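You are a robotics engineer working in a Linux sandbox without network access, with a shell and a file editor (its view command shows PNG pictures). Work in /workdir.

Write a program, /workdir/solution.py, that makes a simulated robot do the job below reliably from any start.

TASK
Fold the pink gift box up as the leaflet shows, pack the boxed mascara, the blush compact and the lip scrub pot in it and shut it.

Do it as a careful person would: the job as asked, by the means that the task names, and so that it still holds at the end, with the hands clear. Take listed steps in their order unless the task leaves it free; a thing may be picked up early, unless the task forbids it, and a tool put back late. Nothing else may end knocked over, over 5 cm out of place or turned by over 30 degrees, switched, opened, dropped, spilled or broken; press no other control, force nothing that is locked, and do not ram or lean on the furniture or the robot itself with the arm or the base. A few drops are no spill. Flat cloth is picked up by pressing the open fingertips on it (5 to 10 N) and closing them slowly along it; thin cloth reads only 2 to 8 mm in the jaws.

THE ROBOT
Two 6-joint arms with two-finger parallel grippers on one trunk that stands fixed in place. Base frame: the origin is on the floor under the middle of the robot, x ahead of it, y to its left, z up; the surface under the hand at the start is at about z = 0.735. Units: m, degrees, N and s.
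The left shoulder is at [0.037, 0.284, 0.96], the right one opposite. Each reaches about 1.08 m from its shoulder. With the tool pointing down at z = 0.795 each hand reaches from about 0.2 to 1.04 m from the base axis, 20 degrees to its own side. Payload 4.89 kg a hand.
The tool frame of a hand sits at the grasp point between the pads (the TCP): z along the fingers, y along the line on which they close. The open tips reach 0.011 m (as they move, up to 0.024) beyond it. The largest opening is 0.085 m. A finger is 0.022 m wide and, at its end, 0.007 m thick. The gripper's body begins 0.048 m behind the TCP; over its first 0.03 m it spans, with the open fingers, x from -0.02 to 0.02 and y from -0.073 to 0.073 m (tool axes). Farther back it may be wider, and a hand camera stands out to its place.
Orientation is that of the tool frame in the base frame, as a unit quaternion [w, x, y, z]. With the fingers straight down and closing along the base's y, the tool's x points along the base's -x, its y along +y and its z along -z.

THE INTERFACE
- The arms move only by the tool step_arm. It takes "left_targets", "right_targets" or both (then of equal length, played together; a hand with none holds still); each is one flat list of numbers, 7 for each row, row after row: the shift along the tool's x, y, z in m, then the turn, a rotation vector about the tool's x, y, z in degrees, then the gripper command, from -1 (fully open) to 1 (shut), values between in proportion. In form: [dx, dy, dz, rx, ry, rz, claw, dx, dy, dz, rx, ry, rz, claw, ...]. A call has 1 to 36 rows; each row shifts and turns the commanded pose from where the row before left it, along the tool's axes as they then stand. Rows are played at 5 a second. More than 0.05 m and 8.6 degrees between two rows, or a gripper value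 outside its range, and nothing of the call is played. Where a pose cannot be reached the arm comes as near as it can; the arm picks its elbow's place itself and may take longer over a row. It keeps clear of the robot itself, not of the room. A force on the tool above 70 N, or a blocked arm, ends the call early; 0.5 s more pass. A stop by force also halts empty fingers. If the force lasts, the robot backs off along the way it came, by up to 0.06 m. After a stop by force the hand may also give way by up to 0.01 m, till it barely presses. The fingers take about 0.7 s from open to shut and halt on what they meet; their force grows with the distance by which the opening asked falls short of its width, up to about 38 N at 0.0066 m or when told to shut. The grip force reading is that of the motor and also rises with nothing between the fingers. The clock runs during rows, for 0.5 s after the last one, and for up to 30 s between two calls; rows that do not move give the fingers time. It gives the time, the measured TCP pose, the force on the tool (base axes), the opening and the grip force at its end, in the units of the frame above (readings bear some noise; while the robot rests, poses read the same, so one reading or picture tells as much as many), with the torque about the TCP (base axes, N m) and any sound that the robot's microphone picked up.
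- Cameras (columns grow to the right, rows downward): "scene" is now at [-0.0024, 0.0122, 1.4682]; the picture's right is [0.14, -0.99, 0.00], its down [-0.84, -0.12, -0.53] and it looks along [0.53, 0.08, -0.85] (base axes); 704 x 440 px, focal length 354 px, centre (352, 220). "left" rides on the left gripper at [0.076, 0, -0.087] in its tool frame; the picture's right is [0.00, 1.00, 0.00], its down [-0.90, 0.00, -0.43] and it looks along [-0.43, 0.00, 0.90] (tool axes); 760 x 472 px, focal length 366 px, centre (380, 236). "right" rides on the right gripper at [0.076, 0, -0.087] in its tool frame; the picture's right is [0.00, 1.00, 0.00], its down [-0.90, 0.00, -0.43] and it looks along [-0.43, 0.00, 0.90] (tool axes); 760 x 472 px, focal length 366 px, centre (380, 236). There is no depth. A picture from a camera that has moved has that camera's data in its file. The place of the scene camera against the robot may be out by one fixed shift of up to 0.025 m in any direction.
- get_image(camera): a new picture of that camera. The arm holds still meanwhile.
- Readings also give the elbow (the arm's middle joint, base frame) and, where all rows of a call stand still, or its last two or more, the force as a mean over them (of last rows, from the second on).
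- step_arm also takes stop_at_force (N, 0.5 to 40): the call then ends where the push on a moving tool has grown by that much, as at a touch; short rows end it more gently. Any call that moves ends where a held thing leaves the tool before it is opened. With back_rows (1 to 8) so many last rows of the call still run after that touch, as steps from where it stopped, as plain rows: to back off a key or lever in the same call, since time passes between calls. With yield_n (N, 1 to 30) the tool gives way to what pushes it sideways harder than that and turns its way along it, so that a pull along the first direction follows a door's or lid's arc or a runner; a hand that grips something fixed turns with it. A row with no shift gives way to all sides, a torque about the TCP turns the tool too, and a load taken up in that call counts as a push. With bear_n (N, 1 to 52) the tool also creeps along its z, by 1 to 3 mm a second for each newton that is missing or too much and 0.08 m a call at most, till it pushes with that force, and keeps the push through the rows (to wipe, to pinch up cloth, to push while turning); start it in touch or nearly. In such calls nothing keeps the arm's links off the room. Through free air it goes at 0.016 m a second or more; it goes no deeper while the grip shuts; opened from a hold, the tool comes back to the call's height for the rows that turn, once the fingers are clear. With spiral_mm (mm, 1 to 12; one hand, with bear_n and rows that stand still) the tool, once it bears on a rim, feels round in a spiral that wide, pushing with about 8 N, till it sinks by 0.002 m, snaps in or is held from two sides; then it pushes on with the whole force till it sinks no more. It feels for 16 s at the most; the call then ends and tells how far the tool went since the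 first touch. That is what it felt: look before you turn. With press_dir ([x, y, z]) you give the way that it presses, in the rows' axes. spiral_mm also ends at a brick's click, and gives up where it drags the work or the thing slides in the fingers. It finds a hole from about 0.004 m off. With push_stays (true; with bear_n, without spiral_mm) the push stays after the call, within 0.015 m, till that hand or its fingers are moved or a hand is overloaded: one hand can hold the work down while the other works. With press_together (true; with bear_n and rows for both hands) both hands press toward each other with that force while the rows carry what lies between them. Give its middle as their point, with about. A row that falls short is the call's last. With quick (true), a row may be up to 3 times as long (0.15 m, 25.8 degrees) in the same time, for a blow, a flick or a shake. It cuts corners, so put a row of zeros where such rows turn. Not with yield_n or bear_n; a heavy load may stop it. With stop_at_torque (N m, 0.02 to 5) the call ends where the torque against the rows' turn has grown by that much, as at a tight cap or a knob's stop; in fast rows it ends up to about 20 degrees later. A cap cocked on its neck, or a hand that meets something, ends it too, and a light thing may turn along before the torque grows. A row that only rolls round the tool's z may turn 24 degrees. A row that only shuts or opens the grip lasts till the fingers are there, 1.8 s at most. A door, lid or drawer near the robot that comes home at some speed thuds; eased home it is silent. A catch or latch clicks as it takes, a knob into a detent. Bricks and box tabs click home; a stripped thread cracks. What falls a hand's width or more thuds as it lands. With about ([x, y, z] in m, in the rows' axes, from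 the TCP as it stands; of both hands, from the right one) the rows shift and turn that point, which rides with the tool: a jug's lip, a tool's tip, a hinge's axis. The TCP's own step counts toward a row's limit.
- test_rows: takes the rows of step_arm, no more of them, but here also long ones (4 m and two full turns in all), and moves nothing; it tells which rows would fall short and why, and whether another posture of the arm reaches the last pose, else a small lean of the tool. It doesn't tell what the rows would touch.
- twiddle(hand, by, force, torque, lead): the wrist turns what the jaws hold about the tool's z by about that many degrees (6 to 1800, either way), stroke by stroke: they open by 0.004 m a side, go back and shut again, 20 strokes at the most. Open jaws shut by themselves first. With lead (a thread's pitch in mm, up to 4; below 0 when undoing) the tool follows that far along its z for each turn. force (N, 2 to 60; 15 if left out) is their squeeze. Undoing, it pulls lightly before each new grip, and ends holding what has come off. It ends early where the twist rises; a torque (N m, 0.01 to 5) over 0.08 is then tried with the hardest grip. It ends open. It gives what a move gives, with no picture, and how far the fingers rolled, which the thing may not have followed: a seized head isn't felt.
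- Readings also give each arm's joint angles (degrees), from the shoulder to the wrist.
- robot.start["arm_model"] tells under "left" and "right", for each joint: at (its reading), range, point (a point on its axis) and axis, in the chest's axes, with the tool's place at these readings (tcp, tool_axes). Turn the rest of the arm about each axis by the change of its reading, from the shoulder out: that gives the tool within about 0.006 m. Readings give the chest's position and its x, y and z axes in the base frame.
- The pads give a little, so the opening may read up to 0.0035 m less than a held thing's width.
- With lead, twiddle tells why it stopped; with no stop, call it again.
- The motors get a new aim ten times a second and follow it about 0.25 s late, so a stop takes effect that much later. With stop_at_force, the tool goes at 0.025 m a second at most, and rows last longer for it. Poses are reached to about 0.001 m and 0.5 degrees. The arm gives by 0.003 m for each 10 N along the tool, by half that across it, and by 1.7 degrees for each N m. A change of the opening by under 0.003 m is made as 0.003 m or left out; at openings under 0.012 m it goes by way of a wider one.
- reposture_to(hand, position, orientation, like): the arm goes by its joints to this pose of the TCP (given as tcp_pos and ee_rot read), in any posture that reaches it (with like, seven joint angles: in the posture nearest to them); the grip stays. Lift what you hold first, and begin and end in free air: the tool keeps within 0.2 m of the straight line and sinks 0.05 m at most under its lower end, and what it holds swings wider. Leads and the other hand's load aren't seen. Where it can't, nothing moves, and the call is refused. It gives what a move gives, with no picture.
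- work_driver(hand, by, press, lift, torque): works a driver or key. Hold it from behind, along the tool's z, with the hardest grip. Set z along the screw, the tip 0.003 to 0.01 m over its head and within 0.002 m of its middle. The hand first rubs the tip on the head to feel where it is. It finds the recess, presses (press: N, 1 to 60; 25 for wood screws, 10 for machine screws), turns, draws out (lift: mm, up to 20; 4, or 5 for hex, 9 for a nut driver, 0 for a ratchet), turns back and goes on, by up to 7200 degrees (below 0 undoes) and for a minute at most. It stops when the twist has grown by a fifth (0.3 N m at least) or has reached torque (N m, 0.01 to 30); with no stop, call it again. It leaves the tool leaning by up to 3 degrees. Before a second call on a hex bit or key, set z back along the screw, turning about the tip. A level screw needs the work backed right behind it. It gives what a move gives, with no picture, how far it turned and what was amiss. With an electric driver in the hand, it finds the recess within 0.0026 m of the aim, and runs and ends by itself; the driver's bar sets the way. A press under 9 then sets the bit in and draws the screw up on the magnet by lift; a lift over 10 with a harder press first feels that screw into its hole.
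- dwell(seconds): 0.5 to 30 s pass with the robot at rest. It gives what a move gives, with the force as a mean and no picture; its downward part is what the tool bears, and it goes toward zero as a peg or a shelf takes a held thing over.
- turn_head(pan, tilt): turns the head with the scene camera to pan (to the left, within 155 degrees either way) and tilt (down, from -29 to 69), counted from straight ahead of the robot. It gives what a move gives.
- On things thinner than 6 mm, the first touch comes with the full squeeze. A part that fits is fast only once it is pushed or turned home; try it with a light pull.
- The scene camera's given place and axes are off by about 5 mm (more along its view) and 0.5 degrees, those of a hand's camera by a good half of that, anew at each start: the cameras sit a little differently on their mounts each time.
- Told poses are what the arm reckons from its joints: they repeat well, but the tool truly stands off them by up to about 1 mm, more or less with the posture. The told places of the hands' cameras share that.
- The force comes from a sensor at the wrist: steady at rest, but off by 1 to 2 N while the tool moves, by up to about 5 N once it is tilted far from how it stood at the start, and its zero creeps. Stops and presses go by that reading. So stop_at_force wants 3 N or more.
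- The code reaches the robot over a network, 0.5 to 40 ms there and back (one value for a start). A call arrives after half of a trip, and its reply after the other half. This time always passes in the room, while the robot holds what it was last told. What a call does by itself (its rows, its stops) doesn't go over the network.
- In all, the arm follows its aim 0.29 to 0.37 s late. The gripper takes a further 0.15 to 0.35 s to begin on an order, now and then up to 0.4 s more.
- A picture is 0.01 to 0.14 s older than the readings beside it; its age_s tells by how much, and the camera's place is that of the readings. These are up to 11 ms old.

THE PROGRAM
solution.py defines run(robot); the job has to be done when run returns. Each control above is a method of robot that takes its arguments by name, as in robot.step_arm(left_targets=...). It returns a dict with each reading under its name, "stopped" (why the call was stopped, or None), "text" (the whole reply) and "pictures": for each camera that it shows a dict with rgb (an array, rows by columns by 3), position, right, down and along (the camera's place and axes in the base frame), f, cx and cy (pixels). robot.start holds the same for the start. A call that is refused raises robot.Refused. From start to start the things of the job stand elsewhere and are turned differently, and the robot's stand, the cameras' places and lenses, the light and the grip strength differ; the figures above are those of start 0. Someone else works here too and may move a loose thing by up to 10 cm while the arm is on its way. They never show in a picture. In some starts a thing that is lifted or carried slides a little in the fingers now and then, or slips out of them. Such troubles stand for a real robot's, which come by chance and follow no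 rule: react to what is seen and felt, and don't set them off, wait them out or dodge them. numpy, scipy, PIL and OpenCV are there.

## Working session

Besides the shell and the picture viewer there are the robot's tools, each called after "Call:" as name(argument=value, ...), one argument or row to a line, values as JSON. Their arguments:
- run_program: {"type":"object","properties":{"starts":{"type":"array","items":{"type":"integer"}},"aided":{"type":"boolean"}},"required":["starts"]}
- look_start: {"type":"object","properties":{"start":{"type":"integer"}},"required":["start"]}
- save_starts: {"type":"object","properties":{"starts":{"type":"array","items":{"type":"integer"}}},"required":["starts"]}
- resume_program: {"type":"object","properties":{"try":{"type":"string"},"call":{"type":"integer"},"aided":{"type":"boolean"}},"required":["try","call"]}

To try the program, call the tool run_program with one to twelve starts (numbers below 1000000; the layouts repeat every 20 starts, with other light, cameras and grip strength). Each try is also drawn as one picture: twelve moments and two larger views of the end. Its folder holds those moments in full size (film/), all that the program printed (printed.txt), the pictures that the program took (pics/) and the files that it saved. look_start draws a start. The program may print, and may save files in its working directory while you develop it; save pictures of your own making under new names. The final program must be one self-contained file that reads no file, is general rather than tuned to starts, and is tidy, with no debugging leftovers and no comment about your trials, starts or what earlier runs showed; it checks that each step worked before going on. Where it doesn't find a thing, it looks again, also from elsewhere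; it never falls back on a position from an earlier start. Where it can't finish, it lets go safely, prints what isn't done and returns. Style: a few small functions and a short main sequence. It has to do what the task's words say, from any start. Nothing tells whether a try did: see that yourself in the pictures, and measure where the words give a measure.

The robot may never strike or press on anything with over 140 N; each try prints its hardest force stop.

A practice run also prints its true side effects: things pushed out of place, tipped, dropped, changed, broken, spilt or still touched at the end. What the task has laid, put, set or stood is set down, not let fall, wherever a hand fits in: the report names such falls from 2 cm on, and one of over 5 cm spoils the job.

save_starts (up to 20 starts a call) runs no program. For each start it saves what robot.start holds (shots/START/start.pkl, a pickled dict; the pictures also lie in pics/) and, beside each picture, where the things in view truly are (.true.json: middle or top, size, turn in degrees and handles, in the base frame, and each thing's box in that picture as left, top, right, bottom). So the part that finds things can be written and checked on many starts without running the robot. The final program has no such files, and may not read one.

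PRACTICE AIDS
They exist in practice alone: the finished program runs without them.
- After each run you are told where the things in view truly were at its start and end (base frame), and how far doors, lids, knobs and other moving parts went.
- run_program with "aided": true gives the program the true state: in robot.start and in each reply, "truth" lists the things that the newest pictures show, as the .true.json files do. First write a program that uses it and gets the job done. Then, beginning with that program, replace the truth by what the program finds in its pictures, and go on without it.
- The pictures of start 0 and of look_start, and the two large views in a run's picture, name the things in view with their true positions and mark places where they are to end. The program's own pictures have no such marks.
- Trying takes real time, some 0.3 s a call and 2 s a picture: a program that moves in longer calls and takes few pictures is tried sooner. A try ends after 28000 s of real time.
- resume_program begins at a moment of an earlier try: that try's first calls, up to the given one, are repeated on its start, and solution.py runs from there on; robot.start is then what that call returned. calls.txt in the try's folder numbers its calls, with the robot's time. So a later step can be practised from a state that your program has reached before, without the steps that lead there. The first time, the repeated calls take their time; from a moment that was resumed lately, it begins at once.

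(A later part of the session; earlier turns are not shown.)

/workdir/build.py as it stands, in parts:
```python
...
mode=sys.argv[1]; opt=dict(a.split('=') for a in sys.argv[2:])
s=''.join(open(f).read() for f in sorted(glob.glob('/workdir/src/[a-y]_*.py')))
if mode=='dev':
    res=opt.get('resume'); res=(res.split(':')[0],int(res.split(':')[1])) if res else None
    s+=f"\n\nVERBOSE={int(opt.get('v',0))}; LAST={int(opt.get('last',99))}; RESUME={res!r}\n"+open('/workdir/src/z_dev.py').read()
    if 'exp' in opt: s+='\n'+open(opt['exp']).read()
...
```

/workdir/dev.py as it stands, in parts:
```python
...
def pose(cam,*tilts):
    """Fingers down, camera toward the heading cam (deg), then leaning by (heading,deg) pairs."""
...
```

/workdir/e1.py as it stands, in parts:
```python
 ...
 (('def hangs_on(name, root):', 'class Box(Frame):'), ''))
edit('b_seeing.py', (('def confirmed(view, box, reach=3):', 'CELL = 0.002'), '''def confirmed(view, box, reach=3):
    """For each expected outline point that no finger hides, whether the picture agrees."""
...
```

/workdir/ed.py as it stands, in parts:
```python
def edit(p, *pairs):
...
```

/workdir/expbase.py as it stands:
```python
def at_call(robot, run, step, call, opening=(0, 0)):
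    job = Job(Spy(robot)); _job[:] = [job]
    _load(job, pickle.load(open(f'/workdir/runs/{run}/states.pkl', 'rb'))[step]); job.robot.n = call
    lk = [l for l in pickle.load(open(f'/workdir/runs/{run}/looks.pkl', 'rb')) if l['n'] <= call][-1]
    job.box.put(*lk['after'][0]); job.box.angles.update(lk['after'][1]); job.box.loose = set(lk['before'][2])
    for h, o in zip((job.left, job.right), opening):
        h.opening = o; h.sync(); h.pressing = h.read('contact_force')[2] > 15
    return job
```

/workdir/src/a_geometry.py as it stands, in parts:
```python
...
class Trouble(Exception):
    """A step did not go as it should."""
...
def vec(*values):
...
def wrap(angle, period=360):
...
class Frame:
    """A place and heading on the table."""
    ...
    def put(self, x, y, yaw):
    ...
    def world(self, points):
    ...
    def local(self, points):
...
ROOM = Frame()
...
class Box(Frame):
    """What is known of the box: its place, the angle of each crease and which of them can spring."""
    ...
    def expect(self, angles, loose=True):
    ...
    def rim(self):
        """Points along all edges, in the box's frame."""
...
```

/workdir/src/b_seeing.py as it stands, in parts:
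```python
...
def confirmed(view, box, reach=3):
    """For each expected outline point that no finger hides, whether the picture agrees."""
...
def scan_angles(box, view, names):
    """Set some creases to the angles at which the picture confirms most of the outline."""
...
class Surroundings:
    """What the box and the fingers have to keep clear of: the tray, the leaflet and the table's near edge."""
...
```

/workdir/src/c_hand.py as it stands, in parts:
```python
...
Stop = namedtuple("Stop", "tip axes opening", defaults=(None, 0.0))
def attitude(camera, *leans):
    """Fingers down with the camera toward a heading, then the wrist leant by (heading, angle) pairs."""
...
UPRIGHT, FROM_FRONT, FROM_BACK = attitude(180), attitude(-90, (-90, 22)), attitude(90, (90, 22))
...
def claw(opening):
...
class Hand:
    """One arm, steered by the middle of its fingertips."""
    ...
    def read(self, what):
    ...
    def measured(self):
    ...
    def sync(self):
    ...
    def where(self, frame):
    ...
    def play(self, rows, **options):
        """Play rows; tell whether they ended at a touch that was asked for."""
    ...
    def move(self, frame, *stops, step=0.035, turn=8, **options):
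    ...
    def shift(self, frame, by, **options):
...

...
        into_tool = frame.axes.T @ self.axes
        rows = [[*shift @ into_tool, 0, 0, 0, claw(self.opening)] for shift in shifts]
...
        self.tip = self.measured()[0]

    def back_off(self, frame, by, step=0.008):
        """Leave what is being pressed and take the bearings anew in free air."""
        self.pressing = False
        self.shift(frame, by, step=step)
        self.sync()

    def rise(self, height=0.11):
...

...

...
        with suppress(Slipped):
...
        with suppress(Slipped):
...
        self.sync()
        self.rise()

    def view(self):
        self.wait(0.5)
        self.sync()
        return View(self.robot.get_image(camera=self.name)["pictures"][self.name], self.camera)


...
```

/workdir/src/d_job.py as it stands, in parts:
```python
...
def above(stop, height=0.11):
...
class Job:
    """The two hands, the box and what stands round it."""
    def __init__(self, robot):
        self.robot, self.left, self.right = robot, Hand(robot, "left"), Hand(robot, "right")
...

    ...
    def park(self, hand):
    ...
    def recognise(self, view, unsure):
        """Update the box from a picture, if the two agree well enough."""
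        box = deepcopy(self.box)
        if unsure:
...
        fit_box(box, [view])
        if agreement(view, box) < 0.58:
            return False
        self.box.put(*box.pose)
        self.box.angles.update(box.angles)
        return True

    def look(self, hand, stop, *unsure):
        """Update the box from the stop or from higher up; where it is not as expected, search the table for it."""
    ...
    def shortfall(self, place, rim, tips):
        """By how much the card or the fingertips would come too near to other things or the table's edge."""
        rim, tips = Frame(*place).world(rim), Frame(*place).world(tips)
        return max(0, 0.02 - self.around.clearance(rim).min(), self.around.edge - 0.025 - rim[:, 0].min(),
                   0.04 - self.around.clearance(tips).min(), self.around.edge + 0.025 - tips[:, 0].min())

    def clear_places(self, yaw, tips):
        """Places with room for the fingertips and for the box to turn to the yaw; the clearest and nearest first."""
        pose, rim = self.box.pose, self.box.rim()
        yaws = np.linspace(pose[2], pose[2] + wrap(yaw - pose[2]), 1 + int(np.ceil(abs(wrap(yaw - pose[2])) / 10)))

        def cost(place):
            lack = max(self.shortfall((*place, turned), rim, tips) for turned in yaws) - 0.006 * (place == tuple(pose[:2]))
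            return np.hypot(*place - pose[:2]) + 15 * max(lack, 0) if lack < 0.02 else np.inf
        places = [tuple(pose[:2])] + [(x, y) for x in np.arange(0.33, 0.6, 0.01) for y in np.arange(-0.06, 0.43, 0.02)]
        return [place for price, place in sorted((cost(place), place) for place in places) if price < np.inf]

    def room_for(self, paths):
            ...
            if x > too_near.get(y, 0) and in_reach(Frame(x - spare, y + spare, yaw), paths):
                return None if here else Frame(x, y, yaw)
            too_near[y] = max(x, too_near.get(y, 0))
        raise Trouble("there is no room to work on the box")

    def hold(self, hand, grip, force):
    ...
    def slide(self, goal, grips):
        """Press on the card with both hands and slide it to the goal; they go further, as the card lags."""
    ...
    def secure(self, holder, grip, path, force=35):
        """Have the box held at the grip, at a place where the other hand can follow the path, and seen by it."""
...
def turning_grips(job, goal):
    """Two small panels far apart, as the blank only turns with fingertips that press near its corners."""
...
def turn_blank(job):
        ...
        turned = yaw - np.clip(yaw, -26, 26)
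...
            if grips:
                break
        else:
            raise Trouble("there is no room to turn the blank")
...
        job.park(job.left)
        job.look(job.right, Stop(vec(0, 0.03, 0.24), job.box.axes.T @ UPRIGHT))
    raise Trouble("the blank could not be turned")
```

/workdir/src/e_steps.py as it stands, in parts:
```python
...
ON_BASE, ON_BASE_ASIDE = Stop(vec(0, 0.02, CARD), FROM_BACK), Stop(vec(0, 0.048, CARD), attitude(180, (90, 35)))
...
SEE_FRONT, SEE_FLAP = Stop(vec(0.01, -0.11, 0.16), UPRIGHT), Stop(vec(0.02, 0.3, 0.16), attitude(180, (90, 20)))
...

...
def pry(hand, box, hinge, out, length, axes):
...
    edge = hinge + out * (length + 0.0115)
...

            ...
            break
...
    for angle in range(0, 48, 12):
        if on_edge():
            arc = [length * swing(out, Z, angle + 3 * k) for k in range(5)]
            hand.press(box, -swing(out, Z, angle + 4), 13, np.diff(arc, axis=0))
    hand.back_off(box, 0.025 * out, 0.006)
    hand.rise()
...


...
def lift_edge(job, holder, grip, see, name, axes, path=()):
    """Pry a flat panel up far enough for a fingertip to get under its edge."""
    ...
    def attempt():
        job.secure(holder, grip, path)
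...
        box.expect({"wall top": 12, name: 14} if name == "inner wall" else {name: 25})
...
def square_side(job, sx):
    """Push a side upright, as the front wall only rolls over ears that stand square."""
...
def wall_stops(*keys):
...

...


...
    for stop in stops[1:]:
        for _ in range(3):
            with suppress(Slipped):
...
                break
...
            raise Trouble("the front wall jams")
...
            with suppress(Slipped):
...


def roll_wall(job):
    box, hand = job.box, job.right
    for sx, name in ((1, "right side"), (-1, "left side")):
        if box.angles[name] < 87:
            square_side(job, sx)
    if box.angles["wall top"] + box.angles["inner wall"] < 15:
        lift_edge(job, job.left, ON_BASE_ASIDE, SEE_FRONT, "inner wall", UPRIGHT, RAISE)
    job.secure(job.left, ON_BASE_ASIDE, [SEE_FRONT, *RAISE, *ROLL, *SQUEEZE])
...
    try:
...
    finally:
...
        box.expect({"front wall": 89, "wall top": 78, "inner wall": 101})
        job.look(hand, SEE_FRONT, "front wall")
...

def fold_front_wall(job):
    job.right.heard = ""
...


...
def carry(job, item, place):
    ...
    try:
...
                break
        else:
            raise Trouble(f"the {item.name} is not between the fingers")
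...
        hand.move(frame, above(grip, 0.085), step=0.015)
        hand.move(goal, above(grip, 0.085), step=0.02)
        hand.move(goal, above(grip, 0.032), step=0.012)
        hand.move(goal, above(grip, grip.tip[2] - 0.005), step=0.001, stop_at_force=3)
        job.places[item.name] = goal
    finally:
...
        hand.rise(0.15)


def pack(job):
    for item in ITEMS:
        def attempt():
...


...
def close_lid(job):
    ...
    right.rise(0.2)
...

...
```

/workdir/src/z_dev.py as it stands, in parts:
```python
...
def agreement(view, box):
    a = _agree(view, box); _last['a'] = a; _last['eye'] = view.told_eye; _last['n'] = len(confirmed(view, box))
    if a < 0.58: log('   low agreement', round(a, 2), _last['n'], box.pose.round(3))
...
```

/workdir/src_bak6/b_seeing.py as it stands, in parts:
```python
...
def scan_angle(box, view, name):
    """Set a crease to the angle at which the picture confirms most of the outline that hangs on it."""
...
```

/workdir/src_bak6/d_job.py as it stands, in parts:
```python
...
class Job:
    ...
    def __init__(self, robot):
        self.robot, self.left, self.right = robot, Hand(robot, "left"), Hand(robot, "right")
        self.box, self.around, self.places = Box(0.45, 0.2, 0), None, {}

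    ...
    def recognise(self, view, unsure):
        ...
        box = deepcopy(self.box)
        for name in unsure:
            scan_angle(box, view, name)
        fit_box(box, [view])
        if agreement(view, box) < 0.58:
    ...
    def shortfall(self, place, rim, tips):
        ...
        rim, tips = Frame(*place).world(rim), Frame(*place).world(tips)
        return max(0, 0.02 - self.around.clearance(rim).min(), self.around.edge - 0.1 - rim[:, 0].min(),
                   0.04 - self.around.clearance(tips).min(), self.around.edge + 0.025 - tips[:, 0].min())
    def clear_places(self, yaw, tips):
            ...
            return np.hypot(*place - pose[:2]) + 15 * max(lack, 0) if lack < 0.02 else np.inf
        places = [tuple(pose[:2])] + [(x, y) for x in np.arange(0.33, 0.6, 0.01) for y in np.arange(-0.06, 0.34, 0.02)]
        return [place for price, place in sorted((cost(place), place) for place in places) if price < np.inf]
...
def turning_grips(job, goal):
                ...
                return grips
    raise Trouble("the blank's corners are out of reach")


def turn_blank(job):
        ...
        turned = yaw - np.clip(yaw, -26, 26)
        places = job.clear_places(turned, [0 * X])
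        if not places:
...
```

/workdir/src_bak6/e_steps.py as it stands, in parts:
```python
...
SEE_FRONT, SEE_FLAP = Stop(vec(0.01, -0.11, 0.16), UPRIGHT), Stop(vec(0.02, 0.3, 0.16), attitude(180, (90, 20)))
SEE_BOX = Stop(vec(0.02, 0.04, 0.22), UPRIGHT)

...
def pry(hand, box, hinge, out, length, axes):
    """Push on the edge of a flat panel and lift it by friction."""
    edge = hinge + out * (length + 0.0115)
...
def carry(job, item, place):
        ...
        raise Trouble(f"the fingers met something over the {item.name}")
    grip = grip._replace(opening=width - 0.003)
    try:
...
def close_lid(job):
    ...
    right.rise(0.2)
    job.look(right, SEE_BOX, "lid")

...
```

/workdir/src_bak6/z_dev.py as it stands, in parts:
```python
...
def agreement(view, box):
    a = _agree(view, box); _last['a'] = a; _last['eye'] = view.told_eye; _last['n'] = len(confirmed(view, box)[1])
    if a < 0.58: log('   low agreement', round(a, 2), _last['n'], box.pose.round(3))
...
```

```bash
cd /workdir; cat > e2.py <<'E'
from ed import edit
edit('b_seeing.py', ('SCAN_B', '0.3'))
edit('c_hand.py',
 (('    def press(self, frame', '    def back_off('), '''    def press(self, frame, direction, force, shifts=np.zeros((6, 3)), stay=True):
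        """Push in a direction with a force, while shifting by the given steps."""
        into_tool = frame.axes.T @ self.axes
        rows = [[*shift @ into_tool, 0, 0, 0, claw(self.opening)] for shift in shifts]
        self.pressing = stay
        self.play(rows, bear_n=force, press_dir=(direction @ into_tool).tolist(), push_stays=stay)
        self.tip = self.measured()[0]

'''),
 ('''    def view(self):''', '''    def grip(self, opening):
        """Bring the fingers to an opening where they are, and give them time to get there."""
        self.move(ROOM, *[Stop(ROOM.local(self.tip), None, opening)] * 5)

    def let_go(self, opening):
        """Open the fingers and lift them out."""
        with suppress(Slipped):
            self.grip(opening)
        with suppress(Slipped):
            self.shift(ROOM, 0.045 * Z, step=0.012)
        self.sync()
        self.rise()

    def view(self):'''))
edit('d_job.py',
 ('''        for name in unsure:
            scan_angle(box, view, name)
''', '''        if unsure:
            scan_angles(box, view, unsure)
'''),
 ('self.box, self.around, self.places = Box(0.45, 0.2, 0), None, {}', 'self.box, self.around, self.places, self.edge_error = Box(0.45, 0.2, 0), None, {}, 0.0'),
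 ('self.around.edge - 0.1 - rim', 'self.around.edge - 0.025 - rim'),
 ('np.arange(-0.06, 0.34, 0.02)', 'np.arange(-0.06, 0.43, 0.02)'),
 ('''    raise Trouble("the blank's corners are out of reach")
''', '''    return None
'''),
 (('''        places = job.clear_places(turned''', '''        job.park(job.left)
        job.look(job.right, Stop(vec(0, 0.03, 0.24)'''), '''        for place in job.clear_places(turned, [0 * X])[:12]:
            goal = Frame(*place, turned if place == tuple(job.box.pose[:2]) else yaw)
            grips = turning_grips(job, goal)
            if grips:
                break
        else:
            raise Trouble("there is no room to turn the blank")
        job.slide(goal, grips)
'''))
edit('e_steps.py',
 ('''    """Push on the edge of a flat panel and lift it by friction."""''', '''    """Push on the edge of a flat panel and lift it by friction; tell how much further out it was felt than seen."""'''),
 ('''    for angle in range(0, 48, 12):
''', '''    error = (hand.where(box) - hinge) @ out - length - 0.003
    for angle in range(0, 48, 12):
'''),
 ('''    hand.back_off(box, 0.025 * out, 0.006)
    hand.rise()
''', '''    hand.back_off(box, 0.025 * out, 0.006)
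    hand.rise()
    return np.clip(error, -0.003, 0.003)
'''),
 ('        pry(worker, box, hinge, part.out, length, axes)', '        job.edge_error = pry(worker, box, hinge, part.out, length, axes)'),
 (('# The ways that raise the front wall', 'def fold_front_wall'), '''# The ways that raise the front wall (from flat, or after it sprang back), roll it over the ears and squeeze it.
RAISE = wall_stops((-0.19, 0.035, 20, 0), (-0.188, 0.0035, 20, 0), (-0.174, 0.0035, 20, 0), (-0.1645, 0.019, 20, 0),
                   (-0.151, 0.038, 20, 0), (-0.13, 0.062, 25, 0), (-0.101, 0.079, 30, 0.01), (-0.0723, 0.0735, 35, 0.03))
STRADDLE = wall_stops((-0.1, 0.053, 35, 0.07), (-0.04, 0.058, 35, 0.07))
ROLL = wall_stops((-0.053, 0.0576, 35, 0.04), (-0.0493, 0.041, 28, 0.044), (-0.049, 0.0326, 20, 0.042), (-0.051, 0.0245, 12, 0.037))
SQUEEZE = wall_stops((-0.0535, 0.017, 8, 0.031), (-0.056, 0.011, 3, 0.025), (-0.059, 0.0135, 3, 0.004), (-0.061, 0.015, 5, 0),
                     (-0.0625, 0.016, 5, 0), (-0.0625, 0.016, 5, 0), (-0.062, 0.014, 0, 0), (-0.062, 0.014, 0, 0.0075))


def follow_wall(hand, frame, stops):
    """Follow a way along the front wall unless it jams, then drag the inner wall down until its tabs click."""
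    hand.move(frame, above(stops[0]), stops[0], step=0.02)
    for stop in stops[1:]:
        for _ in range(3):
            with suppress(Slipped):
                hand.move(frame, stop, step=0.004, turn=2)
                break
        if np.linalg.norm(hand.force(frame)) > 28:
            raise Trouble("the front wall jams")
    for force in (15, 25, 35, 45):
        if "click" not in hand.heard and hand.where(frame)[2] > 0.007:
            with suppress(Slipped):
                hand.press(frame, -Z, force, stay=False)


def roll_wall(job):
    box, hand = job.box, job.right
    for sx, name in ((1, "right side"), (-1, "left side")):
        if box.angles[name] < 87:
            square_side(job, sx)
    if box.angles["wall top"] + box.angles["inner wall"] < 15:
        lift_edge(job, job.left, ON_BASE_ASIDE, SEE_FRONT, "inner wall", UPRIGHT, RAISE)
    job.secure(job.left, ON_BASE_ASIDE, [SEE_FRONT, *RAISE, *ROLL, *SQUEEZE])
    wall, felt = box.angles["front wall"], Frame(*box.world(-job.edge_error * Y)[:2], box.pose[2])
    try:
        follow_wall(hand, felt, (RAISE + ROLL if wall < 30 else STRADDLE + ROLL if wall < 70 else []) + SQUEEZE)
    finally:
        hand.let_go(0.035)
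        box.expect({"front wall": 89, "wall top": 78, "inner wall": 101})
        job.look(hand, SEE_FRONT, "front wall")
        if box.angles["front wall"] < 70:
            box.expect({"wall top": 45, "inner wall": 55})
    if box.angles["front wall"] >= 70:
        job.hold(hand, Stop(vec(0, -0.061, 0.053), UPRIGHT), 5)
        hand.press(box, -Z, 25, np.zeros((10, 3)))
        hand.rise()


'''),
 (('''    grip = grip._replace(opening=width - 0.003)''', 'def pack(job)'), '''    try:
        for short in (0.003, 0.006):
            hand.grip(width - short)
            if hand.read("grasp_force") > 10:
                break
        else:
            raise Trouble(f"the {item.name} is not between the fingers")
        grip = grip._replace(opening=hand.opening)
        hand.move(frame, above(grip, 0.085), step=0.015)
        hand.move(goal, above(grip, 0.085), step=0.02)
        hand.move(goal, above(grip, 0.032), step=0.012)
        hand.move(goal, above(grip, grip.tip[2] - 0.005), step=0.001, stop_at_force=3)
        job.places[item.name] = goal
    finally:
        hand.let_go(width + 0.007)
        hand.rise(0.15)


'''),
 ('job.look(right, SEE_BOX, "lid")', 'job.look(right, SEE_SHUT, "back wall", "lid")'),
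 ('SEE_BOX = Stop(vec(0.02, 0.04, 0.22), UPRIGHT)', 'SEE_BOX, SEE_SHUT = Stop(vec(0.02, 0.04, 0.22), UPRIGHT), Stop(vec(-0.04, 0.05, 0.2), attitude(-90))'),
)
edit('z_dev.py', ("len(confirmed(view, box)[1])", "len(confirmed(view, box))"))
E
python e2.py; sed -i 's/    for u in l\[.unsure.\]: scan_angle(b,v,u)/    if l["unsure"]: scan_angles(b,v,l["unsure"])/' reg.py
cat > t7.py <<'E'
import glob,pickle
exec(''.join(open(f).read() for f in sorted(glob.glob('/workdir/src/[a-y]_*.py'))))
job=Job.__new__(Job); job.box=Box(0.461,0.258,150.4); a=job.around=Surroundings.__new__(Surroundings); a.tray,a.leaflet,a.edge=Frame(0.42,-0.206,75),Frame(0.729,0.094,0),0.196
for _ in range(20):
    yaw=wrap(job.box.pose[2]-80)+80
    if abs(yaw)<3: break
    turned=yaw-np.clip(yaw,-26,26); P=job.clear_places(turned,[0*X]); p=P[0]
    print(np.round(P[:3],2).tolist(),round(turned), round(max(job.shortfall((*p,t),job.box.rim(),[0*X]) for t in np.linspace(yaw,turned,6)),3))
    job.box.put(*p,turned if p==tuple(job.box.pose[:2]) else yaw)
E
python t7.py
```

```text
[[0.44, 0.32], [0.44, 0.3], [0.44, 0.34]] 124 0.001
[[0.44, 0.32], [0.44, 0.32], [0.44, 0.34]] 124 0.001
[[0.46, 0.4], [0.46, 0.38], [0.46, 0.42]] 98 0
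[[0.46, 0.4], [0.46, 0.4], [0.46, 0.42]] 98 0
[[0.46, 0.4], [0.46, 0.4], [0.46, 0.42]] 72 0.009
[[0.46, 0.4], [0.46, 0.4], [0.46, 0.42]] 46 0.003
[[0.44, 0.4], [0.46, 0.42], [0.45, 0.42]] 20 0
[[0.44, 0.4], [0.44, 0.4], [0.43, 0.4]] 20 0
[[0.44, 0.4], [0.44, 0.4], [0.43, 0.4]] 0 0
```

```bash
cd /workdir
python build.py dev v=1
```

```text
1317 lines
```

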